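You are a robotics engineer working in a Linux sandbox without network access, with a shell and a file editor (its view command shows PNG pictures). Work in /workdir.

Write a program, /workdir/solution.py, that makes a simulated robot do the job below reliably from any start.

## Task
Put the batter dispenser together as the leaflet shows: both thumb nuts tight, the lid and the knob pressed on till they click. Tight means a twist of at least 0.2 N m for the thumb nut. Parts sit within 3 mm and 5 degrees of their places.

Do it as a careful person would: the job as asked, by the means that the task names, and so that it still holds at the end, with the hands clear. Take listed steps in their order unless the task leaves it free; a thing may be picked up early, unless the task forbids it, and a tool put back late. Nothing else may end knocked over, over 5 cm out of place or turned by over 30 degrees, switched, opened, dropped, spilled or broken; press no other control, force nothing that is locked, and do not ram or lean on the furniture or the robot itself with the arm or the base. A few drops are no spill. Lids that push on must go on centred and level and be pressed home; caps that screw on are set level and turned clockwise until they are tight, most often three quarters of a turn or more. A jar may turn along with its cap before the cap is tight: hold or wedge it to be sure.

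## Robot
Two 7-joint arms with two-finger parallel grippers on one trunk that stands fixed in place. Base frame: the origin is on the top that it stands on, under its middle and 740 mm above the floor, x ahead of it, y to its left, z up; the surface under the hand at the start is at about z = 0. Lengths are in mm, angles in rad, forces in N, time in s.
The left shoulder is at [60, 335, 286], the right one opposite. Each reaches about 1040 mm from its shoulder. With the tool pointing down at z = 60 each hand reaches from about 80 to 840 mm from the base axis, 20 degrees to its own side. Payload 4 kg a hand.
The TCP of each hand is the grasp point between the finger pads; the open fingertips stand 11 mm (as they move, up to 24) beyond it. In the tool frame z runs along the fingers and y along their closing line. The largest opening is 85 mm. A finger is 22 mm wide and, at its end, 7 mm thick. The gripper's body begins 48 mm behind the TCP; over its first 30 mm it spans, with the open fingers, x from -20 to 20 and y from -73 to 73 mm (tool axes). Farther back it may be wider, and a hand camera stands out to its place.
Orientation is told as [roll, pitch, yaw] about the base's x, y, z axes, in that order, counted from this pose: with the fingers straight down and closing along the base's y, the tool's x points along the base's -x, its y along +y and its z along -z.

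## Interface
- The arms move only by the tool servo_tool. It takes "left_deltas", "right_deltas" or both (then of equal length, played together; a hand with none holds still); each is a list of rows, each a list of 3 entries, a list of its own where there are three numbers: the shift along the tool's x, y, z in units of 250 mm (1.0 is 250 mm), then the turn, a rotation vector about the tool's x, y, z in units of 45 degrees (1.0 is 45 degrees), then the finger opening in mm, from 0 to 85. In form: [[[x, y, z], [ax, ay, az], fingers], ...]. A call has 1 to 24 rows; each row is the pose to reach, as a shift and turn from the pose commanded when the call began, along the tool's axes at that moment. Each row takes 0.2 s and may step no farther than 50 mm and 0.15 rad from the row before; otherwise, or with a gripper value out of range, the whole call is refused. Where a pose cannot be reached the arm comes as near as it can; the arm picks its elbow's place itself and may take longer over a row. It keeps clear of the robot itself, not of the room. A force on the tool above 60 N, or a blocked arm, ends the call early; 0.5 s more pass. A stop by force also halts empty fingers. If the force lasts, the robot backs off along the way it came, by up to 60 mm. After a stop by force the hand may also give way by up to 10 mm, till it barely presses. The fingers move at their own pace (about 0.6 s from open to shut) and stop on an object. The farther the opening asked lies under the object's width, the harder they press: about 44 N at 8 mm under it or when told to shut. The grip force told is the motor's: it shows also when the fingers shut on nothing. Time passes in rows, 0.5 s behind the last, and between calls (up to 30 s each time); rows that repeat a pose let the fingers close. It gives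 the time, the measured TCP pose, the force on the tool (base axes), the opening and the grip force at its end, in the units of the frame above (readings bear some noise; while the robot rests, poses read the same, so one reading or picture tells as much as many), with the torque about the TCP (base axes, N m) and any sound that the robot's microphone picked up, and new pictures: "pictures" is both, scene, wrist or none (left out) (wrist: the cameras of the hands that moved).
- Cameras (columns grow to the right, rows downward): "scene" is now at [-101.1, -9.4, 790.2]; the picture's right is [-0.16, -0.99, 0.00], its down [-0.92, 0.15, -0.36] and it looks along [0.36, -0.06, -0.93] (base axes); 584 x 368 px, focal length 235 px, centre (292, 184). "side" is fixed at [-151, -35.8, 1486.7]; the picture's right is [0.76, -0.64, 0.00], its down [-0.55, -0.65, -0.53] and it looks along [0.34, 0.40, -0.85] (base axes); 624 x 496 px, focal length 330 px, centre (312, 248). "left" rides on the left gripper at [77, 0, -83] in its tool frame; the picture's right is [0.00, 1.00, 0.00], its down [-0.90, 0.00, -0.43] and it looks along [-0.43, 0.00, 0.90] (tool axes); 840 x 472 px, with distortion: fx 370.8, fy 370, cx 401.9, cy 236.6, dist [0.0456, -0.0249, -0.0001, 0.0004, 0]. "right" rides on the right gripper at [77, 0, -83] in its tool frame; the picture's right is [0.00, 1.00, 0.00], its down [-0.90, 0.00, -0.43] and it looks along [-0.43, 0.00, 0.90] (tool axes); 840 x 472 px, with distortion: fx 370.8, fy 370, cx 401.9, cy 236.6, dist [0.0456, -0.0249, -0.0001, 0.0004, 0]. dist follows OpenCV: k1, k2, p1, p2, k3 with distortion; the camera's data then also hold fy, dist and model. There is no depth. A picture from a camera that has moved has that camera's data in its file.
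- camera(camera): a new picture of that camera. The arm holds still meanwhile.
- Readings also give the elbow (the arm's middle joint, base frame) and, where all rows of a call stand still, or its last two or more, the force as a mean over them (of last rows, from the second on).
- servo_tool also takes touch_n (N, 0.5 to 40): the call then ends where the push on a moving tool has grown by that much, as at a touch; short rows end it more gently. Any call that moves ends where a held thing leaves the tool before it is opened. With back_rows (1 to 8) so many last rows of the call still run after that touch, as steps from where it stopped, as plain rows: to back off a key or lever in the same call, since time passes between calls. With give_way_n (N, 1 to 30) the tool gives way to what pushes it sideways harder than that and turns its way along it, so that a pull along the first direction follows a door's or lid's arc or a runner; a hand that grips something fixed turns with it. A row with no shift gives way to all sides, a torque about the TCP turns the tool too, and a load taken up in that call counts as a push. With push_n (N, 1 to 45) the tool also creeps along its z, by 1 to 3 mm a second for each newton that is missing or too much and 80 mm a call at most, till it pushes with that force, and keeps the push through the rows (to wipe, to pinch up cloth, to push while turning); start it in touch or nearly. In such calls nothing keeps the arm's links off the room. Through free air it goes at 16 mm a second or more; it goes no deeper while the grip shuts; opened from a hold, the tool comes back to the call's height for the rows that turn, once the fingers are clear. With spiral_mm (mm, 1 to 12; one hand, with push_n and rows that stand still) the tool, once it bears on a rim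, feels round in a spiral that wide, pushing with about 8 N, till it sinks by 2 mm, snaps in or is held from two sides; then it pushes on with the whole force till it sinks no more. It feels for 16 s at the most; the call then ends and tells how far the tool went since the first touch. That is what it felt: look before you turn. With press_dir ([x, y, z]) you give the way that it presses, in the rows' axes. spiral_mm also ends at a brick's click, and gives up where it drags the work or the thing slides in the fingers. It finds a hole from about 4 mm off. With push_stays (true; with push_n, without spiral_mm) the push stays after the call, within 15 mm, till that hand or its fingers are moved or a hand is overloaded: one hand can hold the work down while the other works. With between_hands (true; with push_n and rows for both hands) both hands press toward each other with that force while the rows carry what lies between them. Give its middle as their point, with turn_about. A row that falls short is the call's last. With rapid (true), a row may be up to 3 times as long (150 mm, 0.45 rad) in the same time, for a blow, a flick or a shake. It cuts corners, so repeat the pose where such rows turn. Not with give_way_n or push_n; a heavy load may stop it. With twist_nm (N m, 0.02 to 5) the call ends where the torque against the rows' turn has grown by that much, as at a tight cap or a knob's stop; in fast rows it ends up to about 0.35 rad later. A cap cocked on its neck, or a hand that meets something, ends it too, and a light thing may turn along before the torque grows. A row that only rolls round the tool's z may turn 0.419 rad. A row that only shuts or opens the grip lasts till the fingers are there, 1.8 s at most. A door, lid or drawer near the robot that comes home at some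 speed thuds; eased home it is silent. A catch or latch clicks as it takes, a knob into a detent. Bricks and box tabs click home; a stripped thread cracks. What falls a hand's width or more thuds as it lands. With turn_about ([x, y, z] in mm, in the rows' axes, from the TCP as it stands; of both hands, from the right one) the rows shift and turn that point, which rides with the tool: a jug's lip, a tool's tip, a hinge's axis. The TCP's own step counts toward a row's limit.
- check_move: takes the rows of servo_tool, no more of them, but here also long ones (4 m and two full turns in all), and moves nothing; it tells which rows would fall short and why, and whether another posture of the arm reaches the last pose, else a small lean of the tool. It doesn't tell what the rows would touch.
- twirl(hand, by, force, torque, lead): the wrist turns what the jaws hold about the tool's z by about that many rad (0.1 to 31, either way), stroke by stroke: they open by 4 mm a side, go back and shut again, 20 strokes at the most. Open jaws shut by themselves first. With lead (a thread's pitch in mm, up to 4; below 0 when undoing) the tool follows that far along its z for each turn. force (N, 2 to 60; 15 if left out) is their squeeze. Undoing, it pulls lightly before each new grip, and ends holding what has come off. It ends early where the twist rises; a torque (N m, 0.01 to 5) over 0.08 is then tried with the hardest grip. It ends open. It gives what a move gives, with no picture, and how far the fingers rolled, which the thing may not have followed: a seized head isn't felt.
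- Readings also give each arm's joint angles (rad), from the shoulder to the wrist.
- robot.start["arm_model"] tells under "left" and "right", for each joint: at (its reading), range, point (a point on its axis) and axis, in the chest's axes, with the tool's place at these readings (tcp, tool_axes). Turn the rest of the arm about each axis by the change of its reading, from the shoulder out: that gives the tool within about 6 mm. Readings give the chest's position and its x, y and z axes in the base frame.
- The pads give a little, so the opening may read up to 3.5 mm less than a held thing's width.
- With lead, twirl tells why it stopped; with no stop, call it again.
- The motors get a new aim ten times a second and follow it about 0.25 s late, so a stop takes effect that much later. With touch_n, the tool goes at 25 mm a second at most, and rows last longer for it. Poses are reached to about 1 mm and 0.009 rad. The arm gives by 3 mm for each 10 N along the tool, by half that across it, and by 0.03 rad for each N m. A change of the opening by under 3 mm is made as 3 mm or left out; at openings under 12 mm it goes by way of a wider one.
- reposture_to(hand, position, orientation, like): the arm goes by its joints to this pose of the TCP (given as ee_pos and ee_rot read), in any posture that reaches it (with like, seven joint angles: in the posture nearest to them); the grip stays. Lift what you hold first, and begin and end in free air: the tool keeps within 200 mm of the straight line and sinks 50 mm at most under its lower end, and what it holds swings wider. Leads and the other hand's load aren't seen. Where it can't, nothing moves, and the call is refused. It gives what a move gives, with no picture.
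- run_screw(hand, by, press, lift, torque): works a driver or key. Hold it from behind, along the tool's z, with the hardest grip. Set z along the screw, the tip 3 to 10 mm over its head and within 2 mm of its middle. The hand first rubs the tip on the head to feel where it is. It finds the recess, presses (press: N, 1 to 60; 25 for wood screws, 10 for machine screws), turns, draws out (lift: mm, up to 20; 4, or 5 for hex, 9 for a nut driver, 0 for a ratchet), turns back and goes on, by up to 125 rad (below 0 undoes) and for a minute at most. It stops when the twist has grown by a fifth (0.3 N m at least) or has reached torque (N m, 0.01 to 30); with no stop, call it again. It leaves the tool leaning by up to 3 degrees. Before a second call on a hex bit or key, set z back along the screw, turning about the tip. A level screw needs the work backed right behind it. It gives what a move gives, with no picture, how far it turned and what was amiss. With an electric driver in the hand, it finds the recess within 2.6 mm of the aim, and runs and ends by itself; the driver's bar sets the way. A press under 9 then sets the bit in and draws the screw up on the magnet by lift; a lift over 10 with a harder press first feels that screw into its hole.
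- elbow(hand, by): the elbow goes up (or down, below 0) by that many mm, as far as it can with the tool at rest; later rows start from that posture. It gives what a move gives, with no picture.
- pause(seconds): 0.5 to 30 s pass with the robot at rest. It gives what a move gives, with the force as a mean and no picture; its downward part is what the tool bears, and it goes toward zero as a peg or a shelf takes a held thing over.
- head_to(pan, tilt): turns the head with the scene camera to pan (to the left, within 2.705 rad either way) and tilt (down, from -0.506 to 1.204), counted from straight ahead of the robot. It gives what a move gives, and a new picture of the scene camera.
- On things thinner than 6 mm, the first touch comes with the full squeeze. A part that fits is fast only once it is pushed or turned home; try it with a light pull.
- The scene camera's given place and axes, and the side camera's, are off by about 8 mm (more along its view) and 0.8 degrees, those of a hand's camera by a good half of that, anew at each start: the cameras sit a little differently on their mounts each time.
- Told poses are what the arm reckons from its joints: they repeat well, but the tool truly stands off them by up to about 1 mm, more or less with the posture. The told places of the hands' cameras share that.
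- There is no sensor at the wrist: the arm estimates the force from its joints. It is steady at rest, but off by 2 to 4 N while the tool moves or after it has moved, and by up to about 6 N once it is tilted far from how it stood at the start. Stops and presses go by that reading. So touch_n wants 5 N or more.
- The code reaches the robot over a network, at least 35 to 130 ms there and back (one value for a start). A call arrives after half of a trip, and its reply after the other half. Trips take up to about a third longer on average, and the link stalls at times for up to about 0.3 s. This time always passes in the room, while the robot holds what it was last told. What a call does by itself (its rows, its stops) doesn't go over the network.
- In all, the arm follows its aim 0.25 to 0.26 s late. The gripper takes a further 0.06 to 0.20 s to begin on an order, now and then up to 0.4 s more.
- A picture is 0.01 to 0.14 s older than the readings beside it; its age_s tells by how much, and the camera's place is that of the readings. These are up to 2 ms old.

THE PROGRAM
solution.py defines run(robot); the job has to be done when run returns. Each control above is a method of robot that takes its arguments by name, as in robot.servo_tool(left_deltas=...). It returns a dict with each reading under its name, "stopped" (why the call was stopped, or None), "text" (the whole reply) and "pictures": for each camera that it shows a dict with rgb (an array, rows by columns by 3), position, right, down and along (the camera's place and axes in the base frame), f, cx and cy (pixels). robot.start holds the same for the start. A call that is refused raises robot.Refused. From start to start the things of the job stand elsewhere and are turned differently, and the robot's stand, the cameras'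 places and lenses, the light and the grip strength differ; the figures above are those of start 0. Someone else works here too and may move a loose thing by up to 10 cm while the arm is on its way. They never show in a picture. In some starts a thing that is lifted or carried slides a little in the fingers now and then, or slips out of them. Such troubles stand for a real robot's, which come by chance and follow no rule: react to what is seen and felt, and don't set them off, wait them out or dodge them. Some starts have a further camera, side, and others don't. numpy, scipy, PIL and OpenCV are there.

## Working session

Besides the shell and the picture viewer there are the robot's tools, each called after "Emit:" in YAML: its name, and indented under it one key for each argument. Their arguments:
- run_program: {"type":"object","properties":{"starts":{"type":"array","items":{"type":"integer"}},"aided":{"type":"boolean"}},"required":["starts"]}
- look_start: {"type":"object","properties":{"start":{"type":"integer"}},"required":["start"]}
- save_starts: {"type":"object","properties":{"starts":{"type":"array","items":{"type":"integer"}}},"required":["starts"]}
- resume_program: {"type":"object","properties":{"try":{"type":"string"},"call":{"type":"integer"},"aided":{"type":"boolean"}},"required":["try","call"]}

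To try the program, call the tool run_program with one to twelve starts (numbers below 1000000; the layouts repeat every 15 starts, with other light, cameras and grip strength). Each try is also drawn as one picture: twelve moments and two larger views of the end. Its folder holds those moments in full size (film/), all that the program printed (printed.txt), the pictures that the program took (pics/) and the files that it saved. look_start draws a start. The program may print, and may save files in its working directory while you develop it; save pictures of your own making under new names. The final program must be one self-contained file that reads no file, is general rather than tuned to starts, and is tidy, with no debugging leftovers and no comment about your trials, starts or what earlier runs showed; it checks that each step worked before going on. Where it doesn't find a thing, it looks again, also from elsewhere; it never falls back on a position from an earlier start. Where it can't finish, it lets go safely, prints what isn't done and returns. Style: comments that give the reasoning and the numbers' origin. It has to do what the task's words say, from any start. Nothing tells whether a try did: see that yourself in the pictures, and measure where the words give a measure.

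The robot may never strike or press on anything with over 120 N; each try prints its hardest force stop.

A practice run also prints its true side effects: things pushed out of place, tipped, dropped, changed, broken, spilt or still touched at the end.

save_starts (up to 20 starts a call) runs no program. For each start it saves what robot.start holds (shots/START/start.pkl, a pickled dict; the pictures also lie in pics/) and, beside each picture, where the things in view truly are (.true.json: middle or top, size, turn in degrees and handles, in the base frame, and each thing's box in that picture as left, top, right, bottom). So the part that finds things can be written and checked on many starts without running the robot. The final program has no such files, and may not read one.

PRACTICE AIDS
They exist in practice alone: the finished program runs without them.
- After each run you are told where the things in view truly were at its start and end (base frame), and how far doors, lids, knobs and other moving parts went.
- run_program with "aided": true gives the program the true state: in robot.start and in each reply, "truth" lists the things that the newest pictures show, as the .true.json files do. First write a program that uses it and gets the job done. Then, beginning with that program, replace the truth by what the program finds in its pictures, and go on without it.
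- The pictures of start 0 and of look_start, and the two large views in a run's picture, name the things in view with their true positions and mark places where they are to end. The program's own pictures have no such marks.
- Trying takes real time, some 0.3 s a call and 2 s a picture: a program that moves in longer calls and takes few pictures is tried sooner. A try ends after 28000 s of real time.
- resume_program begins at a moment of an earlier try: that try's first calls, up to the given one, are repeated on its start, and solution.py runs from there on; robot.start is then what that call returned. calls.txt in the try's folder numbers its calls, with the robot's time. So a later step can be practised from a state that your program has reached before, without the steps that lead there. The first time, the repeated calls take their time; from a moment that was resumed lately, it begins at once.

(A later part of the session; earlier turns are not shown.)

```bash
cd /workdir && ls -la . src dev && wc -l src/*.py dev/*.py && cat src/00_head.py src/10_solids.py src/15_shapes.py
```

```text
.:
total 108
drwxr-xr-x  8 agent agent  4096 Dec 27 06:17 .
drwxr-xr-x 22 root  root   4096 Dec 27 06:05 ..
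drwxr-xr-x  2 agent agent  4096 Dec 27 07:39 dev
drwxr-xr-x  2 agent agent  4096 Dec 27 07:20 pics
drwxr-xr-x 17 agent agent  4096 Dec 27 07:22 runs
drwxr-xr-x 17 agent agent  4096 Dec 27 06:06 shots
-rw-r--r--  1 agent agent 76744 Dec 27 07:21 solution.py
drwxr-xr-x  2 agent agent  4096 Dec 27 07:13 src
drwxr-xr-x  3 agent agent  4096 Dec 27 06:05 start0

dev:
total 108
drwxr-xr-x 2 agent agent 4096 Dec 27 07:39 .
drwxr-xr-x 8 agent agent 4096 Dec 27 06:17 ..
-rw-r--r-- 1 agent agent 3901 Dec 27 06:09 base0.py
-rw-r--r-- 1 agent agent 4674 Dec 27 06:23 base1.py
-rw-r--r-- 1 agent agent  107 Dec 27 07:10 build.sh
-rw-r--r-- 1 agent agent  560 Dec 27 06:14 crop.py
-rw-r--r-- 1 agent agent  364 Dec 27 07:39 d.sh
-rw-r--r-- 1 agent agent 1798 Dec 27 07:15 dry.py
-rw-r--r-- 1 agent agent  207 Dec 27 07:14 dry.sh
-rw-r--r-- 1 agent agent 2069 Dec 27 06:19 exp1.py
-rw-r--r-- 1 agent agent 2090 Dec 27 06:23 exp2.py
-rw-r--r-- 1 agent agent 2420 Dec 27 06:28 exp3.py
-rw-r--r-- 1 agent agent 2388 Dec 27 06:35 exp4.py
-rw-r--r-- 1 agent agent 1470 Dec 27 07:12 kin.py
-rw-r--r-- 1 agent agent  979 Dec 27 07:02 layouts.py
-rw-r--r-- 1 agent agent 3881 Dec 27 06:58 lib.py
-rw-r--r-- 1 agent agent 2915 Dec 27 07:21 main.py
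-rw-r--r-- 1 agent agent 4894 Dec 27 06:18 meas.py
-rw-r--r-- 1 agent agent  623 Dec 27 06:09 mont.py
-rw-r--r-- 1 agent agent  112 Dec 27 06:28 pr.sh
-rw-r--r-- 1 agent agent 2687 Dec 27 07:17 rec.py
-rw-r--r-- 1 agent agent  299 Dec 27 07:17 resume.py
-rw-r--r-- 1 agent agent  736 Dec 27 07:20 show.py
-rw-r--r-- 1 agent agent  451 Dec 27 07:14 sub.py
-rw-r--r-- 1 agent agent  359 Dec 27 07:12 survey.py

src:
total 92
drwxr-xr-x 2 agent agent  4096 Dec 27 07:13 .
drwxr-xr-x 8 agent agent  4096 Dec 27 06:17 ..
-rw-r--r-- 1 agent agent  2634 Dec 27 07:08 00_head.py
-rw-r--r-- 1 agent agent  6073 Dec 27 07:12 10_solids.py
-rw-r--r-- 1 agent agent  3573 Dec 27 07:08 15_shapes.py
-rw-r--r-- 1 agent agent  6629 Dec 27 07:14 20_arm.py
-rw-r--r-- 1 agent agent  6333 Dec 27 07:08 30_view.py
-rw-r--r-- 1 agent agent  6827 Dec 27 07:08 35_fit.py
-rw-r--r-- 1 agent agent  7857 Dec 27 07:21 40_find.py
-rw-r--r-- 1 agent agent  6276 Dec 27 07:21 45_plan.py
-rw-r--r-- 1 agent agent  8608 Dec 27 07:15 50_bench.py
-rw-r--r-- 1 agent agent 16332 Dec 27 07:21 60_job.py
   100 src/00_head.py
   140 src/10_solids.py
    69 src/15_shapes.py
   141 src/20_arm.py
   124 src/30_view.py
   130 src/35_fit.py
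   161 src/40_find.py
   144 src/45_plan.py
   171 src/50_bench.py
   360 src/60_job.py
    78 dev/base0.py
    81 dev/base1.py
    13 dev/crop.py
    37 dev/dry.py
    29 dev/exp1.py
    31 dev/exp2.py
    36 dev/exp3.py
    40 dev/exp4.py
    21 dev/kin.py
    21 dev/layouts.py
    64 dev/lib.py
    50 dev/main.py
    86 dev/meas.py
    11 dev/mont.py
    41 dev/rec.py
     5 dev/resume.py
     9 dev/show.py
     9 dev/sub.py
     8 dev/survey.py
  2210 total
from functools import lru_cache
from typing import NamedTuple

import cv2
import numpy as np
from scipy.spatial.transform import Rotation

UP = np.array([0.0, 0.0, 1.0])


# ---------------------------------------------------------------- poses

def wrap(angle, period=2 * np.pi):
    """The angle brought into half a period either side of zero."""
    return (angle + period / 2) % period - period / 2


def turn(rotvec):
    return Rotation.from_rotvec(rotvec).as_matrix()


def rotvec_of(matrix):
    return Rotation.from_matrix(matrix).as_rotvec()


def about_y(angle):
    c, s = np.cos(angle), np.sin(angle)
    return np.array([[c, 0, s], [0, 1, 0], [-s, 0, c]])


def about_z(angle):
    c, s = np.cos(angle), np.sin(angle)
    return np.array([[c, -s, 0], [s, c, 0], [0, 0, 1]])


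def unit(vectors):
    return vectors / (np.linalg.norm(vectors, axis=-1, keepdims=True) + 1e-12)


def heading(vector):
    return float(np.arctan2(vector[1], vector[0]))


def level(angle):
    """The level unit vector with this heading."""
    return np.array([np.cos(angle), np.sin(angle), 0.0])


def apart(a, b):
    """The distance of two poses as seen from above."""
    return float(np.hypot(*(a.p - b.p)[:2]))


class Pose:
    """A place p and axes R (as columns) in some frame."""

    def __init__(self, p=(0, 0, 0), R=np.eye(3)):
        self.p, self.R = np.array(p, float), np.array(R, float)

    def __mul__(self, other):
        return Pose(self.R @ other.p + self.p, self.R @ other.R)

    def inverse(self):
        return Pose(-self.R.T @ self.p, self.R.T)

    def outer(self, points):
        return np.asarray(points) @ self.R.T + self.p

    def inner(self, points):
        return (np.asarray(points) - self.p) @ self.R

    def shifted(self, shift):
        return Pose(self.p + shift, self.R)

    def raised(self, height):
        return self.shifted(UP * height)

    def turned(self, rotvec, about=None):
        about = self.p if about is None else about
        return Pose(turn(rotvec) @ (self.p - about) + about, turn(rotvec) @ self.R)

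    @property
    def yaw(self):
        """Heading of the x axis, read off y so that it also holds for a tool that leans."""
        return heading(self.R[:, 1]) - np.pi / 2

    @property
    def tilt(self):
        return float(np.arccos(np.clip(self.R[2, 2], -1, 1)))


def at(x=0.0, y=0.0, z=0.0, yaw=0.0):
    return Pose((x, y, z), about_z(yaw))


def toward(start, end):
    """The pose at start whose z axis points at end."""
    axis = unit(np.subtract(end, start))
    across = np.cross(UP, axis)
    return Pose(start, turn(unit(across) * np.arccos(axis[2])))


# ---------------------------------------------------------------- shapes

def box_distance(*excess):
    """Signed distance from a box, given how far a point lies beyond each pair of faces."""
    outside = np.sqrt(sum(np.maximum(e, 0) ** 2 for e in excess))
    return outside + np.minimum(np.maximum.reduce(excess), 0)


def grid_of(*axes):
    """All combinations of the values, one to a row."""
    return np.stack(np.meshgrid(*axes, indexing="ij"), -1).reshape(-1, len(axes))


def line_samples(a, b, spacing):
    """Points along a line, each with the line's direction."""
    count = max(1, int(np.linalg.norm(b - a) / spacing))
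    shares = (np.arange(count)[:, None] + 0.5) / count
    return np.hstack([a + shares * (b - a), np.tile(unit(b - a), (count, 1))])


def circle_samples(radius, z, spacing):
    angle = np.linspace(0, 2 * np.pi, max(12, int(2 * np.pi * radius / spacing)), endpoint=False)
    c, s, zero = np.cos(angle), np.sin(angle), np.zeros_like(angle)
    return np.c_[radius * c, radius * s, z + zero, -s, c, zero]


class Round:
    """A cylinder or cone along z. radius and bore are one number or a (bottom, top) pair."""

    def __init__(self, radius, z0, z1, bore=0.0, place=Pose()):
        self.radius, self.bore = np.broadcast_to(radius, 2), np.broadcast_to(bore, 2)
        self.z, self.place = (z0, z1), place

    def distance(self, points):
        x, y, z = np.moveaxis(points, -1, 0)
        rho = np.hypot(x, y)
        radial = rho - np.interp(z, self.z, self.radius)
        if self.bore.any():
            radial = np.maximum(radial, np.interp(z, self.z, self.bore) - rho)
        return box_distance(radial, np.maximum(self.z[0] - z, z - self.z[1]))

    def edges(self, eye, spacing):
        found = [circle_samples(r, z, spacing)
                 for radii in (self.radius, self.bore) for r, z in zip(radii, self.z) if r > 0]
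        # The outline of the mantle lies where the line of sight grazes it.
        slope = (self.radius[1] - self.radius[0]) / (self.z[1] - self.z[0])
        graze = (self.radius[0] + slope * (eye[2] - self.z[0])) / (np.hypot(*eye[:2]) + 1e-6)
        for side in (-1, 1) if abs(graze) < 1 else ():
            out = level(heading(eye) + side * np.arccos(graze))
            ends = [out * r + UP * z for r, z in zip(self.radius, self.z)]
            found.append(line_samples(*ends, spacing))
        return found

    def corners(self):
        return np.vstack([circle_samples(r, z, 8)[:, :3] for r, z in zip(self.radius, self.z)])

    def skin(self, spacing):
        heights = np.linspace(*self.z, int((self.z[1] - self.z[0]) / spacing) + 2)
        return np.vstack([circle_samples(np.interp(z, self.z, self.radius), z, spacing)[:, :3]
                          for z in heights])


class Box:
    """A box about the z axis; with a wall it is a frame, open above and below."""

    def __init__(self, length, width, z0, z1, wall=0.0, place=Pose()):
        self.half, self.middle = np.array([length, width, z1 - z0]) / 2, UP * (z0 + z1) / 2
        self.wall, self.place = wall, place

    def distance(self, points):
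        x, y, z = np.moveaxis(np.abs(points - self.middle) - self.half, -1, 0)
        if self.wall:
            return np.maximum(box_distance(x, y, z), -np.maximum(x, y) - self.wall)
        return box_distance(x, y, z)

    def edges(self, eye, spacing):
        top, foot = np.split(self.corners(), 2)
        loops = [top, foot]
        if self.wall:
            loops.append(top - np.sign(top) * (self.wall, self.wall, 0))
        found = [line_samples(loop[i - 1], loop[i], spacing) for loop in loops for i in range(4)]
        return found + [line_samples(a, b, spacing) for a, b in zip(foot, top)]

    def corners(self):
        signs = [(x, y, z) for z in (1, -1) for x, y in ((1, 1), (-1, 1), (-1, -1), (1, -1))]
        return self.middle + signs * self.half

    def skin(self, spacing):
        signs = grid_of(*[np.linspace(-1, 1, int(2 * half / spacing) + 2) for half in self.half])
        return self.middle + signs[np.abs(signs).max(1) == 1] * self.half


class Shape:
    """The solids that make up one thing, and holes (radius, place) of which the rim counts."""

    def __init__(self, *solids, holes=()):
        self.solids, self.holes = solids, holes
        self.corners = np.vstack([solid.place.outer(solid.corners()) for solid in solids])
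        self.middle = (self.corners.min(0) + self.corners.max(0)) / 2
        self.radius = np.linalg.norm(self.corners - self.middle, axis=1).max()

    def distance(self, points):
        return np.minimum.reduce([s.distance(s.place.inner(points)) for s in self.solids])

    @lru_cache(maxsize=64)
    def skin(self, spacing):
        """Points all over the outside, at most spacing apart."""
        return np.vstack([solid.place.outer(solid.skin(spacing)) for solid in self.solids])

    def edges(self, eye, spacing):
        """Points on the edges seen from eye, hidden or not, and the edges' directions."""
        found = [(s.place, np.vstack(s.edges(s.place.inner(eye), spacing))) for s in self.solids]
        found += [(place, circle_samples(radius, 0, spacing)) for radius, place in self.holes]
        return (np.vstack([place.outer(rows[:, :3]) for place, rows in found]),
                np.vstack([rows[:, 3:] @ place.R.T for place, rows in found]))


class Thing:
    """A shape at a pose."""

    def __init__(self, name, pose=None, shape=None):
        self.name, self.pose, self.shape = name, pose, shape or SHAPES[name]
        self.loose = not shape and name != "leaflet"  # small, and not yet built in

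    @property
    def middle(self):
        return self.pose.outer(self.shape.middle)

    @property
    def top(self):
        return self.pose.outer(self.shape.corners)[:, 2].max()

    def distance(self, points):
        return self.shape.distance(self.pose.inner(points))

    def nudge(self, step):
        """Shift by the first three numbers and turn about the middle by the last three."""
        self.pose = self.pose.turned(step[3:], self.middle).shifted(step[:3])


# All sizes are in mm, measured by fitting edges in close pictures and by closing the fingers
# on the parts. Each shape stands as it sits in the dispenser, with z = 0 at its bottom.
STUD_X = 82.0
SHAPES = {
    "stand": Shape(
        Box(208.6, 128, 0, 15.7), Box(118, 65, 15.7, 18.5, wall=2),
        *[Round(radius, z0, z1, place=at(x)) for x in (-STUD_X, STUD_X)
          for radius, z0, z1 in ((8.8, 15.7, 78), (3.2, 78, 94.6))]),
    "tray": Shape(Box(109, 57, 0, 18, wall=2.1), Box(106, 54, 0.5, 4)),
    "grid": Shape(Box(100, 48, 0, 14),
                  *[Box(13.5, 18.5, 14, 28, place=at(x)) for x in (-43, 43)]),
    "bridge": Shape(Box(200, 54, 0, 8),
                    holes=[(16, at(z=8)), (4.2, at(-STUD_X, z=8)), (4.2, at(STUD_X, z=8))]),
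    "nut": Shape(Round(12.5, 5.5, 18, bore=3.9), Round(8.1, 0, 5.5, bore=3.9)),
    "nozzle": Shape(Round((6, 15), 0, 18), Round(15, 18, 26), Round(24, 26, 36),
                    Round(14, 36, 54), Round((14, 12.3), 54, 60), holes=[(9.4, at(z=60))]),
    "ring": Shape(Round(21, 0, 8, bore=14.4)),
    "hopper": Shape(Round(44.1, 50, 100, bore=39.3),
                    Round((21.1, 44.1), 24.4, 50, bore=(14.8, 35)),
                    Round(21.1, 0, 24.4, bore=14.8)),
    "strainer": Shape(Round(38.75, 0, 4), Round(9.6, 4, 28), holes=[(6.5, at(z=28))]),
    "rod": Shape(Round(3.55, 0, 144), Round(8, 76, 79.5)),
    "spring": Shape(Round(7.1, 0, 32, bore=5.8)),
    "lid": Shape(Round(38.7, 0, 7.2), Round(45.55, 7.2, 11), Round(15, 11, 33),
                 holes=[(3.95, at(z=33))]),
    "knob": Shape(Round(8.75, 0, 16), Round(13.85, 16, 25), Round((13.85, 11), 25, 28)),
    "block": Shape(Box(140, 60, 0, 30), holes=[(19, at(-35, z=30))]),
    "rest": Shape(Box(120, 14, 0, 14), *[Box(14, 72, 0, 14, place=at(x)) for x in (-50, 50)]),
    "leaflet": Shape(Box(420, 4, 0, 305, place=toward((0, -94, 0), (0, 58, 264))),
                     Box(420, 193, 0, 3)),
}

# The robot's own parts that stand on the table: the head's mast and both arms' columns.
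TRUNK = Shape(
    Round(50, 0, 85), Box(175, 70, 85, 120, place=at(-15)),
    Round(18, 0, 700, place=toward((0, 0, 100), (-110, 0, 790))),
    *[Round(50, 0, 335, place=at(60, y)) for y in (-330, 330)])


def finger_reach(gap):
    """How far the fingertips stand beyond the TCP: 11 mm open, 24 mm shut, on a 57 mm link."""
    return min(24.0, np.sqrt(57.05 ** 2 - (gap / 2 - 5) ** 2) - 32)


@lru_cache(maxsize=None)
def finger_shape(gap):
    """Both fingers with their links, in the tool's frame."""
    tip, solids = finger_reach(gap), []

    def link(side, width, thick, *ends):
        start, end = np.array([(0, side * y, z) for y, z in ends])
        return Box(width, thick, 0, np.linalg.norm(end - start), place=toward(start, end))

    for side in (-1, 1):
        pad, knuckle = gap / 2, (gap / 2 + 24, tip - 52)
        solids += [link(side, 22, 7, (pad + 3.5, tip - 37.5), (pad + 3.5, tip)),
                   link(side, 22, 14, (pad + 7, tip - 50), (pad + 7, tip - 19)),
                   link(side, 27, 15, (knuckle[0] + 4, tip - 56), (pad + 8, tip - 33)),
                   link(side, 39, 12, (13, -77), (pad + 9, tip - 42)),
                   link(side, 27, 16, (56 + gap / 12, -66 - gap / 4), knuckle)]
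    return Shape(*solids)


# The rest of the hand up to the wrist, in the tool's frame: palm, flange, camera and fittings.
HAND_BODY = Shape(
    Box(60, 90, -100, -62), Round(47, -340, -95), Box(55, 46, -120, -70, place=at(82)),
    Box(40, 46, -135, -85, place=at(-55)), Box(45, 95, -185, -140, place=at(62)))
```

```bash
cd /workdir && cat src/20_arm.py src/30_view.py
```

```text
# ---------------------------------------------------------------- one arm

class Trouble(Exception):
    """A step went otherwise than planned; the job looks afresh and tries it again."""


class Slipped(Trouble):
    """The part is no longer between the fingers."""


FINGERS_DOWN = np.diag([-1.0, 1.0, -1.0])

# Link lengths and the shoulder's place, from robot.start["arm_model"] at zero angles.
UPPER_ARM, FOREARM, HAND = 420.8, 314.3, 309.5
SHOULDER = np.array([60.0, 330.0, 285.8])
# Its joint ranges, less about 0.15 rad so that straight moves have room left.
JOINT_LOW = np.array([-2.9, -2.05, -2.9, 0.3, -2.9, -1.9, -2.85])
JOINT_HIGH = np.array([2.9, 2.05, 2.9, 2.4, 2.9, 1.9, 2.85])


def tool_axes(yaw, lean=0.0):
    """Fingers down with the camera facing along yaw; lean swings them to the camera's side."""
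    return about_z(yaw) @ about_y(lean) @ FINGERS_DOWN


class Arm:
    """One arm: its last readings, its kinematics and its moves."""

    def __init__(self, robot, side):
        self.robot, self.side = robot, side
        self.mirror = 1 if side == "left" else -1
        self.shoulder = SHOULDER * (1, self.mirror, 1)
        self.mount = np.zeros(6)  # how far the camera sits off its told place: shift and turn
        self.load = self.carry = None  # the thing that it holds, and its pose in the tool's frame
        self.read(robot.start)
        self.asked = min(85.0, self.gap)

    def read(self, reply):
        told = lambda name: np.array(reply[f"{self.side}_{name}"], float)
        axes = Rotation.from_euler("xyz", told("ee_rot")).as_matrix() @ FINGERS_DOWN
        self.tool = Pose(told("ee_pos"), axes)
        self.joints, self.force = told("joint angles"), told("contact_force")
        self.gap, self.squeeze = float(told("finger_gap")), float(told("grip_force"))
        self.text, self.stopped = reply["text"], reply["stopped"]
        if self.load:
            self.load.pose = self.tool * self.carry
            if "left the tool" in self.text:
                raise Slipped("it left the fingers")
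        return reply

    def hold(self, thing):
        """Note that the thing, as it stands now, rides with the tool."""
        self.load, self.carry = thing, self.tool.inverse() * thing.pose

    def tool_for(self, pose):
        """The tool's pose that puts the load at this pose."""
        return pose * self.carry.inverse()

    def station(self, swing, radius, height, lean=0.0):
        """A tool pose round the shoulder, with swing counted toward the arm's own side."""
        way = swing * self.mirror
        return Pose(self.shoulder * (1, 1, 0) + level(way) * radius + UP * height,
                    tool_axes(way + np.pi, lean))

    def posture(self, tool):
        """Joint angles for this tool pose with the elbow straight up, or None if out of reach."""
        wrist = tool.p - HAND * tool.R[:, 2] - self.shoulder
        cosine = (wrist @ wrist - UPPER_ARM ** 2 - FOREARM ** 2) / (2 * UPPER_ARM * FOREARM)
        if abs(cosine) > 1:
            return None
        elbow, swing = np.arccos(cosine), heading(wrist)
        lift = (np.arctan2(np.hypot(*wrist[:2]), wrist[2])
                - np.arctan2(FOREARM * np.sin(elbow), UPPER_ARM + FOREARM * cosine))
        rest = (about_z(swing) @ about_y(lift + elbow)).T @ tool.R @ about_z(np.pi)
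        roll = wrap(heading(rest[:, 2]), np.pi)
        rest = about_z(-roll) @ rest
        bend, twist = np.arctan2(rest[0, 2], rest[2, 2]), np.arctan2(rest[1, 0], rest[1, 1])
        m = self.mirror
        joints = np.array([-m * swing, lift, 0, elbow, m * roll, bend, m * twist])
        return joints if ((joints > JOINT_LOW) & (joints < JOINT_HIGH)).all() else None

    def links(self, joints):
        """The elbow, the wrist and the tool's pose at these joint angles."""
        q, m = joints, self.mirror
        axes = about_z(-m * q[0]) @ about_y(q[1])
        elbow = self.shoulder + UPPER_ARM * axes[:, 2]
        axes = axes @ about_z(m * q[2]) @ about_y(q[3])
        wrist = elbow + FOREARM * axes[:, 2]
        axes = axes @ about_z(m * q[4]) @ about_y(q[5]) @ about_z(m * q[6] + np.pi)
        return elbow, wrist, Pose(wrist + HAND * axes[:, 2], axes)

    def swing_to(self, joints):
        """Go by the joints, which keeps the elbow up and the wrist off its stops."""
        tool = self.links(joints)[2]
        angles = Rotation.from_matrix(tool.R @ FINGERS_DOWN).as_euler("xyz")
        try:
            self.read(self.robot.reposture_to(
                hand=self.side, position=tool.p.tolist(), orientation=angles.tolist(),
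                like=joints.tolist()))
        except self.robot.Refused as refusal:
            raise Trouble(f"the {self.side} arm finds no way: {refusal}")
        if np.linalg.norm(self.tool.p - tool.p) > 10:
            raise Trouble(f"the {self.side} arm was stopped on its way")

    def play(self, poses, **options):
        """Run through the poses. Rows count from the measured pose, so errors don't add up."""
        back = self.tool.inverse()
        steps = [back * pose for pose in poses]
        rows = [[(step.p / 250).tolist(), (rotvec_of(step.R) / (np.pi / 4)).tolist(), self.asked]
                for step in steps]
        return self.read(self.robot.servo_tool(**{f"{self.side}_deltas": rows}, **options))

    def line_to(self, tool, step=25.0, **options):
        """Go straight, step mm a row. Returns whether nothing stopped the move."""
        while True:
            shift, spin = tool.p - self.tool.p, rotvec_of(tool.R @ self.tool.R.T)
            count = int(max(np.linalg.norm(shift) / step, np.linalg.norm(spin) / 0.1)) + 1
            shares = np.arange(1, min(count, 24) + 1) / count
            self.play([self.tool.turned(spin * k).shifted(shift * k) for k in shares], **options)
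            if "out of reach" in self.text:
                raise Trouble(f"the {self.side} arm fell short")
            if self.stopped or count <= 24:
                return not self.stopped

    def settle_at(self, tool, **options):
        """Go to the pose and take out the millimetre by which a move misses."""
        for _ in range(4):
            if not self.line_to(tool, **options):
                raise Trouble(f"the {self.side} arm met something")
            if np.linalg.norm(self.tool.p - tool.p) < 0.25:
                return

    def jaws(self, gap):
        self.asked = float(np.clip(gap, 0, 85))
        self.play([self.tool])

    def picture(self):
        """A picture together with readings of the same moment, after a short rest."""
        return self.play([self.tool], pictures="wrist")["pictures"][self.side]


# ---------------------------------------------------------------- pictures

# The hand camera's place and its right, down and along axes in the tool's frame, as told.
CAMERA = Pose((77, 0, -83), np.array([[0, 1, 0], [-0.9031, 0, -0.4294], [-0.4294, 0, 0.9031]]).T)


def ramp(value, low, high):
    """0 at low, 1 at high, in either order."""
    return np.clip((value - low) / (high - low), 0, 1)


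def colour_layers(rgb):
    """For each colour class, how well each pixel fits it (0 to 1).

    Colours count against the table's, which is the bluest large area in a picture. That takes
    out the camera's cast and exposure, and a shadow on the table still reads as table.
    """
    red, green, blue = np.moveaxis(np.log(cv2.GaussianBlur(rgb, (0, 0), 0.9) + 6), -1, 0)
    cool, sky, light = green - red, blue - green, (red + green + blue) / 3
    blueness = (cool + sky)[(cool - sky < 0.25) & (light > 4.0)]
    mode = np.percentile(blueness, 97)
    for _ in range(5):
        mode = np.median(blueness[np.abs(blueness - mode) < 0.07])
    table = (np.abs(cool + sky - mode) < 0.05) & (cool - sky < 0.25) & (light > 4.0)
    cool, sky, light = (layer - np.median(layer[table]) for layer in (cool, sky, light))
    plain = ramp(cool, -0.45, -0.33) * ramp(cool, 0.25, 0.15) * ramp(sky, -0.4, -0.28)
    table = ramp(cool + sky, -0.17, -0.08) * ramp(cool, 0.25, 0.15) * ramp(light, -1.1, -0.8)
    return {
        "table": table,
        "teal": ramp(cool - sky, 0.15, 0.3) * ramp(cool, 0.05, 0.2),
        "red": ramp(cool - sky, -0.25, -0.5) * ramp(cool, -0.4, -0.6),
        "wood": ramp(sky, -0.25, -0.4) * ramp(cool - sky, -0.4, -0.25),
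        "black": plain * (1 - table) * ramp(light, -0.15, -0.45),
        "white": plain * (1 - table) * ramp(light, -0.45, -0.1),
        "grey": plain * (1 - table),
    }


def in_sight(eye, points, things):
    """Which points these things don't hide from the eye."""
    shown, rays, steps = np.ones(len(points), bool), unit(eye - points), np.linspace(1, 8, 60)
    for thing in things:
        miss = np.linalg.norm(np.cross(thing.middle - points, rays), axis=1)
        test = np.flatnonzero(shown & (miss < thing.shape.radius))
        if len(test):
            # Walk along each line of sight; longer steps need a wider berth, or thin walls
            # would be stepped over.
            walk = points[test, None] + rays[test, None] * np.cumsum(steps)[:, None]
            inside = thing.distance(walk) < np.maximum(steps / 2 - 1.5, -0.05)
            shown[test[inside.any(1)]] = False
    return shown


class View:
    """A picture, freed of lens distortion, with the pose of its camera."""

    def __init__(self, picture, arm=None):
        axes = np.array([picture["right"], picture["down"], picture["along"]]).T
        self.told = Pose(picture["position"], Rotation.from_matrix(axes).as_matrix())
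        self.lens = np.array([[picture["f"], 0, picture["cx"]],
                              [0, picture.get("fy", picture["f"]), picture["cy"]], [0, 0, 1]])
        self.size = picture["rgb"].shape[1::-1]
        source = cv2.initUndistortRectifyMap(
            self.lens, np.array(picture.get("dist", np.zeros(5)), float), None, self.lens,
            self.size, cv2.CV_32FC1)
        rgb = cv2.remap(picture["rgb"], *source, cv2.INTER_CUBIC,
                        borderMode=cv2.BORDER_REPLICATE).astype(np.float32)
        self.layers = colour_layers(rgb)
        # The root evens out the grain between dark and bright areas.
        self.tone = cv2.GaussianBlur(np.sqrt(rgb + 8), (0, 0), 0.7)
        self.grain = np.median(np.linalg.norm(np.diff(self.tone, axis=1), axis=2))
        free = cv2.remap(np.ones(self.size[::-1], np.uint8), *source, cv2.INTER_NEAREST)
        self.arm, self.mount = arm, arm.mount if arm else np.zeros(6)
        if arm:
            # The told place of a hand camera is steadiest when taken from the TCP's reading.
            self.tool = Pose(arm.tool.p, self.told.R @ CAMERA.R.T)
            self.told = self.tool * CAMERA
            self.blank_shape(free, finger_shape(round(arm.gap)), self.tool)
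        # Till the mount is known, the fingers may show 20 pixels from where they are expected.
        margin = 4 if self.mount.any() or not arm else 20
        self.free = cv2.erode(free, None, iterations=margin).astype(np.float32)
        self.free[:4] = self.free[-4:] = self.free[:, :4] = self.free[:, -4:] = 0
        self.unhidden = self.free.copy()
        self.blank_shape(self.unhidden, TRUNK, Pose())
        self.riders = [Thing(arm.load.name, arm.load.pose)] if arm and arm.load else []
        for rider in self.riders:
            self.blank_shape(self.unhidden, rider.shape, rider.pose)

    def blank(self, mask, corners):
        """Clear the mask where the hull of these corners stands in the picture."""
        # Lines between the corners stand in for those that lie behind the camera.
        points = np.vstack([np.linspace(corners, np.roll(corners, by, 0), 12).reshape(-1, 3)
                            for by in (1, len(corners) // 2)])
        pixels = self.project(points[self.camera.inner(points)[:, 2] > 10])
        if len(pixels) > 2:
            cv2.fillConvexPoly(mask, cv2.convexHull(pixels.astype(np.int32)), 0)

    def blank_shape(self, mask, shape, pose):
        for solid in shape.solids:
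            self.blank(mask, (pose * solid.place).outer(solid.corners()))

    @property
    def camera(self):
        return self.told * Pose(self.mount[:3], turn(self.mount[3:]))

    def project(self, points):
        seen = self.camera.inner(points) @ self.lens.T
        return seen[..., :2] / np.maximum(seen[..., 2:], 1.0)

    def sample(self, image, pixels):
        """The image's values at the pixels, zero outside it."""
        if not pixels.size:
            return np.zeros(pixels.shape[:-1] + image.shape[2:])
        rows = pixels.reshape(len(pixels), -1, 2).astype(np.float32)
        values = cv2.remap(image, rows, None, cv2.INTER_LINEAR)
        return values.reshape(pixels.shape[:-1] + image.shape[2:])

    def shows(self, points, things):
        """Which points the picture takes in, unhidden by these things."""
        shown = self.sample(self.free, self.project(points)) > 0.5
        shown[shown] = in_sight(self.camera.p, points[shown], things)
        return shown
```

```bash
cd /workdir && cat src/35_fit.py src/40_find.py
```

```text
# ---------------------------------------------------------------- fitting shapes to pictures

class Edges:
    """The edge points of a thing that one view shows, and where the picture has them."""

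    def __init__(self, view, thing, others):
        eye = thing.pose.inner(view.camera.p)
        self.pixel = np.linalg.norm(eye - thing.shape.middle) / view.lens[0, 0]
        points, ways = thing.shape.edges(eye, max(4 * self.pixel, thing.shape.radius / 40))
        shown = in_sight(view.camera.p, thing.pose.outer(points), [thing])
        whole = shown.sum()
        others = others + [rider for rider in view.riders if rider.name != thing.name]
        shown[shown] = view.shows(thing.pose.outer(points[shown]), others)
        self.view, self.thing, self.points, self.ways = view, thing, points[shown], ways[shown]
        self.share = shown.sum() / max(whole, 1) if shown.sum() >= 8 else 0.0

    def lay_out(self):
        """Project the points, and note by how many pixels each moves across its edge per mm
        and per rad of the thing, and of the camera on its mount."""
        view, pose, camera = self.view, self.thing.pose, self.view.camera
        points = pose.outer(self.points)
        self.pixels = view.project(points)
        self.along = unit(view.project(points + 0.1 * self.ways @ pose.R.T) - self.pixels)
        self.normal = self.along[:, ::-1] * (-1, 1)
        shift = np.stack([((view.project(points + 0.1 * axis) - self.pixels) * self.normal).sum(1)
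                          for axis in np.eye(3)], 1) / 0.1
        self.by_thing = np.c_[shift, np.cross(points - self.thing.middle, shift)]
        self.by_mount = -np.c_[shift @ camera.R, np.cross(points - camera.p, shift) @ camera.R]

    def slopes(self, reach):
        """The picture's slope across each edge, in half pixels from -reach to reach."""
        offsets = np.arange(-2 * reach - 1, 2 * reach + 2) / 2
        line = self.pixels[:, None] + self.normal[:, None] * offsets[:, None]
        tone = sum(self.view.sample(self.view.tone, line + k * self.along[:, None])
                   for k in (-1.5, 0, 1.5)) / 3
        free = self.view.sample(self.view.free, line[:, 1:-1])
        return np.linalg.norm(tone[:, 2:] - tone[:, :-2], axis=2) * free

    def peaks(self, reach):
        """For each point, how far off its edge lies (pixels), and how much that counts."""
        self.lay_out()
        slopes = self.slopes(reach + 1)
        left, here, right = slopes[:, :-2], slopes[:, 1:-1], slopes[:, 2:]
        offsets = np.arange(-2 * reach - 1, 2 * reach + 2) / 2
        merit = here * (here >= right) * (here > left) * np.exp(-0.5 * (offsets / reach) ** 2)
        best = np.arange(len(merit)), merit.argmax(1)
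        left, here, right = left[best], here[best], right[best]
        miss = offsets[best[1]] + 0.25 * (left - right) / np.minimum(left - 2 * here + right, -1e-6)
        miss = np.where(merit[best] > 0, miss, reach)
        sharp = ramp(here - 1.5 * self.view.grain, 0, 0.5) * (merit[best] > 0)
        return miss, sharp / (1 + (1.5 * miss / reach) ** 2) ** 2

    def support(self):
        """The share of the points that lie on an edge of the picture."""
        return float(self.peaks(2)[1].mean())


# Steps spread evenly over six dimensions, for the rough search of a fit.
TRIALS = np.vstack([np.zeros(6), np.random.default_rng(0).uniform(-1, 1, (1200, 6))])

# The errors of neighbouring edge points go together, so a whole view counts only as much as
# 25 points that are each good to half a pixel.
VIEW_WEIGHT = 25 / 0.5 ** 2


def fit(thing, views, others, spread, axes=np.eye(3)):
    """Move the thing onto its edges in the views; return the support that it finds (0 to 1).

    spread tells how far it may be off: three shifts (mm) and three turns (rad) along axes.
    """
    basis = np.kron(np.eye(2), axes) * spread
    moved = np.zeros(6)

    def sightings():
        return [e for e in (Edges(view, thing, others) for view in views) if e.share > 0.15]

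    edges = sightings()
    for scale in (1.0, 0.3) if edges else ():
        merit = 0
        for e in edges:
            e.lay_out()
            moves = (scale * TRIALS) @ (e.by_thing @ basis).T
            reach = int(min(np.abs(moves).max(), 60)) + 2
            sharp = np.sqrt(ramp(e.slopes(reach) - e.view.grain, 0, 2)).astype(np.float32)
            sharp = cv2.GaussianBlur(sharp, (0, 1), 0.5 + reach / 6)
            columns = np.rint(2 * (moves + reach)).astype(int).clip(0, 4 * reach)
            merit = merit + e.share * sharp[np.arange(len(sharp)), columns].mean(1)
        step = scale * TRIALS[np.argmax(merit * (1 - 0.02 * scale * (TRIALS ** 2).sum(1)))]
        thing.nudge(basis @ step)
        moved += step
    edges = sightings()
    for reach in (3, 2, 2, 2) if edges else ():
        normal, pull = np.eye(6), -moved
        for e in edges:
            miss, weight = e.peaks(reach)
            rows, weight = e.by_thing @ basis, weight * VIEW_WEIGHT * e.share / len(weight)
            normal, pull = normal + rows.T * weight @ rows, pull + rows.T @ (weight * miss)
        step = np.linalg.solve(normal, pull)
        thing.nudge(basis @ step)
        moved += step
    return float(np.mean([e.support() for e in edges])) if edges else 0.0


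def calibrate(arms, things, views, others, reaches):
    """Adjust the cameras' mounts and the things' places on the table until all views agree."""
    size = 6 * len(arms) + 3 * len(things)
    # The mounts are told to within about 5 mm and half a degree.
    prior = np.r_[np.tile([5.0] * 3 + [0.01] * 3, len(arms)), np.tile([10, 10, 0.1], len(things))]
    for count, reach in enumerate(reaches):
        if count % 3 == 0:
            edges = [Edges(view, thing, [t for t in others if t is not thing])
                     for view in views if view.arm in arms for thing in things]
        normal, pull = np.diag(prior ** -2.0), np.zeros(size)
        pull[:6 * len(arms)] = -np.concatenate([arm.mount for arm in arms])
        pull /= prior ** 2
        for e in (e for e in edges if e.share > 0.4):
            miss, weight = e.peaks(reach)
            rows, weight = np.zeros((len(miss), size)), weight * VIEW_WEIGHT * e.share / len(miss)
            first = 6 * arms.index(e.view.arm)
            rows[:, first:first + 6] = e.by_mount
            first = 6 * len(arms) + 3 * things.index(e.thing)
            rows[:, first:first + 3] = e.by_thing[:, [0, 1, 5]]
            normal, pull = normal + rows.T * weight @ rows, pull + rows.T @ (weight * miss)
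        step = np.linalg.solve(normal, pull)
        for arm, change in zip(arms, step[:6 * len(arms)].reshape(-1, 6)):
            arm.mount += change
        for thing, (x, y, yaw) in zip(things, step[6 * len(arms):].reshape(-1, 3)):
            thing.nudge(np.array([x, y, 0, 0, 0, yaw]))


# ---------------------------------------------------------------- finding things on the table

COLOURS = {
    "stand": "grey", "tray": "black", "grid": "white", "bridge": "grey", "nut": "black",
    "nozzle": "teal", "ring": "red", "hopper": "grey", "strainer": "white", "rod": "grey",
    "spring": "grey", "lid": "teal", "knob": "black", "block": "wood", "leaflet": "grey"}
OBLONG = ("stand", "tray", "grid", "bridge", "block", "rest", "leaflet")


def is_round(name, pose):
    """Whether turning the thing about the vertical leaves it looking the same."""
    return name not in OBLONG and abs(pose.R[2, 2]) > 0.98


def rests_of(name):
    """The ways in which the part can lie on a level top: on any side of its outline, seen
    along x, over which its middle of mass stands."""
    shape, rests = SHAPES[name], []
    mass = shape.skin(3).mean(0)[1:]
    outline = cv2.convexHull(shape.corners[:, 1:].astype(np.float32))[:, 0].astype(float)
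    for start, end in zip(outline, np.roll(outline, -1, 0)):
        length, way = np.linalg.norm(end - start), unit(end - start)
        if way[1] > -0.01 and length > 6 and -3 < (mass - start) @ way < length + 3:
            pose = Pose(R=turn((-heading(way), 0, 0)))
            rests.append(pose.raised(-pose.outer(shape.corners)[:, 2].min()))
    return sorted(rests, key=lambda rest: rest.tilt)[:1 if name == "ring" else None]


def disc(centre, radius):
    """A round area, as a polygon."""
    return centre[:2] + circle_samples(radius, 0, radius / 3)[:, :2]


def inside(area, points):
    """How far each point lies inside the polygon."""
    outline = area.astype(np.float32)
    return np.array([cv2.pointPolygonTest(outline, (float(p[0]), float(p[1])), True)
                     for p in points])


class Chart:
    """A grid of square cells over an area, onto which pictures are thrown."""

    def __init__(self, area, border, cell):
        self.corner, self.cell = area.min(0) - border, cell
        self.size = tuple(((area.max(0) + border - self.corner) / cell).astype(int).tolist())

    def mask(self, area):
        outline = ((area - self.corner) / self.cell).astype(np.int32)
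        return cv2.fillConvexPoly(np.zeros(self.size[::-1], np.float32), outline, 1)

    def colour(self, views, masks, colour, height):
        """The colour at this height, as the mean of the views that show each cell."""
        total, count = np.zeros((2, *self.size[::-1]), np.float32)
        for view, mask in zip(views, masks):
            camera = view.camera
            plane = np.c_[(self.cell, 0, 0), (0, self.cell, 0),
                          np.r_[self.corner, height] - camera.p]
            seen, value = (cv2.warpPerspective(image, view.lens @ camera.R.T @ plane, self.size,
                                               flags=cv2.INTER_LINEAR | cv2.WARP_INVERSE_MAP)
                           for image in (mask, view.layers[colour]))
            total, count = total + seen * value, count + seen
        return total / np.maximum(count, 0.5)


def table_outline(view):
    """The table top as a polygon: the rectangle round the large patches of its colour."""
    chart = Chart(disc(np.array([300.0, 0]), 1100), 0, 10)
    top = (chart.colour([view], [view.unhidden], "table", 0) > 0.5).astype(np.uint8)
    _, labels, stats, _ = cv2.connectedComponentsWithStats(cv2.erode(top, None))
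    sizes = stats[1:, cv2.CC_STAT_AREA]
    if not len(sizes):
        raise Trouble("the table isn't in view")
    cells = np.argwhere(np.isin(labels, 1 + np.flatnonzero(sizes > 0.05 * sizes.max())))
    return chart.corner + chart.cell * cv2.boxPoints(cv2.minAreaRect(cells[:, ::-1].astype(np.int32)))


def open_ground(view, table, things):
    """The mask of what the view shows of the table, apart from the things already known."""
    mask = np.ones_like(view.unhidden)
    view.blank(mask, np.vstack([np.c_[table, np.full(len(table), z)] for z in (0, 30)]))
    mask = view.unhidden * (1 - mask)
    for thing in things:
        view.blank_shape(mask, thing.shape, thing.pose)
    return cv2.erode(mask, None, iterations=2)


def candidates(name, rest, views, masks, area, count):
    """Where in area the thing, lying as rest says, best covers its own colour.

    Each comes with its merit: the colour's mean inside the outline less that just outside.
    """
    shape = SHAPES[name]
    chart = Chart(area, shape.radius, max(2.0, shape.radius / 30))
    # From above, the outline is that of the widest section.
    rest = rest.shifted(-rest.outer(shape.middle) * (1, 1, 0))
    corners = rest.outer(shape.corners)
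    wide = np.hypot(*corners[:, :2].T)
    colour = chart.colour(views, masks, COLOURS[name], corners[wide > 0.97 * wide.max(), 2].max())
    half = int(wide.max() / chart.cell) + 7
    yaws = [0.0] if is_round(name, rest) else np.linspace(0, np.pi, 30, endpoint=False)
    merits = []
    for yaw in yaws:
        body = np.zeros((2 * half + 1,) * 2, np.float32)
        for solid in shape.solids:
            outline = (at(yaw=yaw) * rest * solid.place).outer(solid.corners())[:, :2]
            outline = np.rint(outline / chart.cell + half).astype(np.int32)
            cv2.fillConvexPoly(body, cv2.convexHull(outline), 1)
        halo = cv2.dilate(body, None, iterations=5) - cv2.dilate(body, None)
        merits.append(cv2.filter2D(colour, -1, body / body.sum() - halo / halo.sum()))
    best, found = np.max(merits, 0) * chart.mask(area), []
    while len(found) < count and best.max() > 0.1:
        row, column = np.unravel_index(best.argmax(), best.shape)
        yaw = yaws[np.argmax([merit[row, column] for merit in merits])]
        x, y = chart.corner + chart.cell * np.array([column, row])
        # An outline doesn't tell a thing's two ends apart, unless they are alike.
        ends = (0, np.pi) if name in ("block", "leaflet") or rest.tilt > 0.2 else (0,)
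        found += [(float(best.max()), at(x, y, 0, yaw + end) * rest) for end in ends]
        cv2.circle(best, (int(column), int(row)), int(max(15, wide.max() / 2) / chart.cell), 0, -1)
    return found


def judge(thing, views, others, reach):
    """Fit the thing in the views that show it best, each by itself; return the mean support."""
    sightings = sorted((Edges(view, thing, others) for view in views),
                       key=lambda e: -e.share ** 2 / e.pixel)
    spin = 0 if is_round(thing.name, thing.pose) else 0.1
    copies, supports = [], []
    for e in sightings[:3]:
        if e.share > 0.3:
            copies.append(Thing(thing.name, thing.pose))
            supports.append(fit(copies[-1], [e.view], others, (reach, reach, 0, 0, 0, spin)))
    if not copies:
        return 0.0
    spin = np.mean([rotvec_of(copy.pose.R @ thing.pose.R.T) for copy in copies], 0)
    thing.nudge(np.r_[np.mean([copy.middle for copy in copies], 0) - thing.middle, spin])
    return float(np.mean(supports))


def overlap(thing, others):
    """How deep the thing would stand in any of the others."""
    points = thing.pose.outer(thing.shape.skin(6))
    return max([0.0] + [-other.distance(points).min() for other in others
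                        if np.linalg.norm(other.middle - thing.middle)
                        < other.shape.radius + thing.shape.radius])


def find(name, rests, views, table, area, others):
    """The likeliest pose of the named thing in area, and how sure that is (0 to 1)."""
    masks = [open_ground(view, table, others) for view in views]
    best = (0.0, None)
    for rest in rests:
        for merit, pose in candidates(name, rest, views, masks, area, 6):
            thing = Thing(name, pose)
            support = judge(thing, views, others, max(8, thing.shape.radius / 9))
            score = support * ramp(merit, 0, 0.3)
            if score > best[0] and overlap(thing, others) < 6:
                best = (score, thing.pose)
    return best
```

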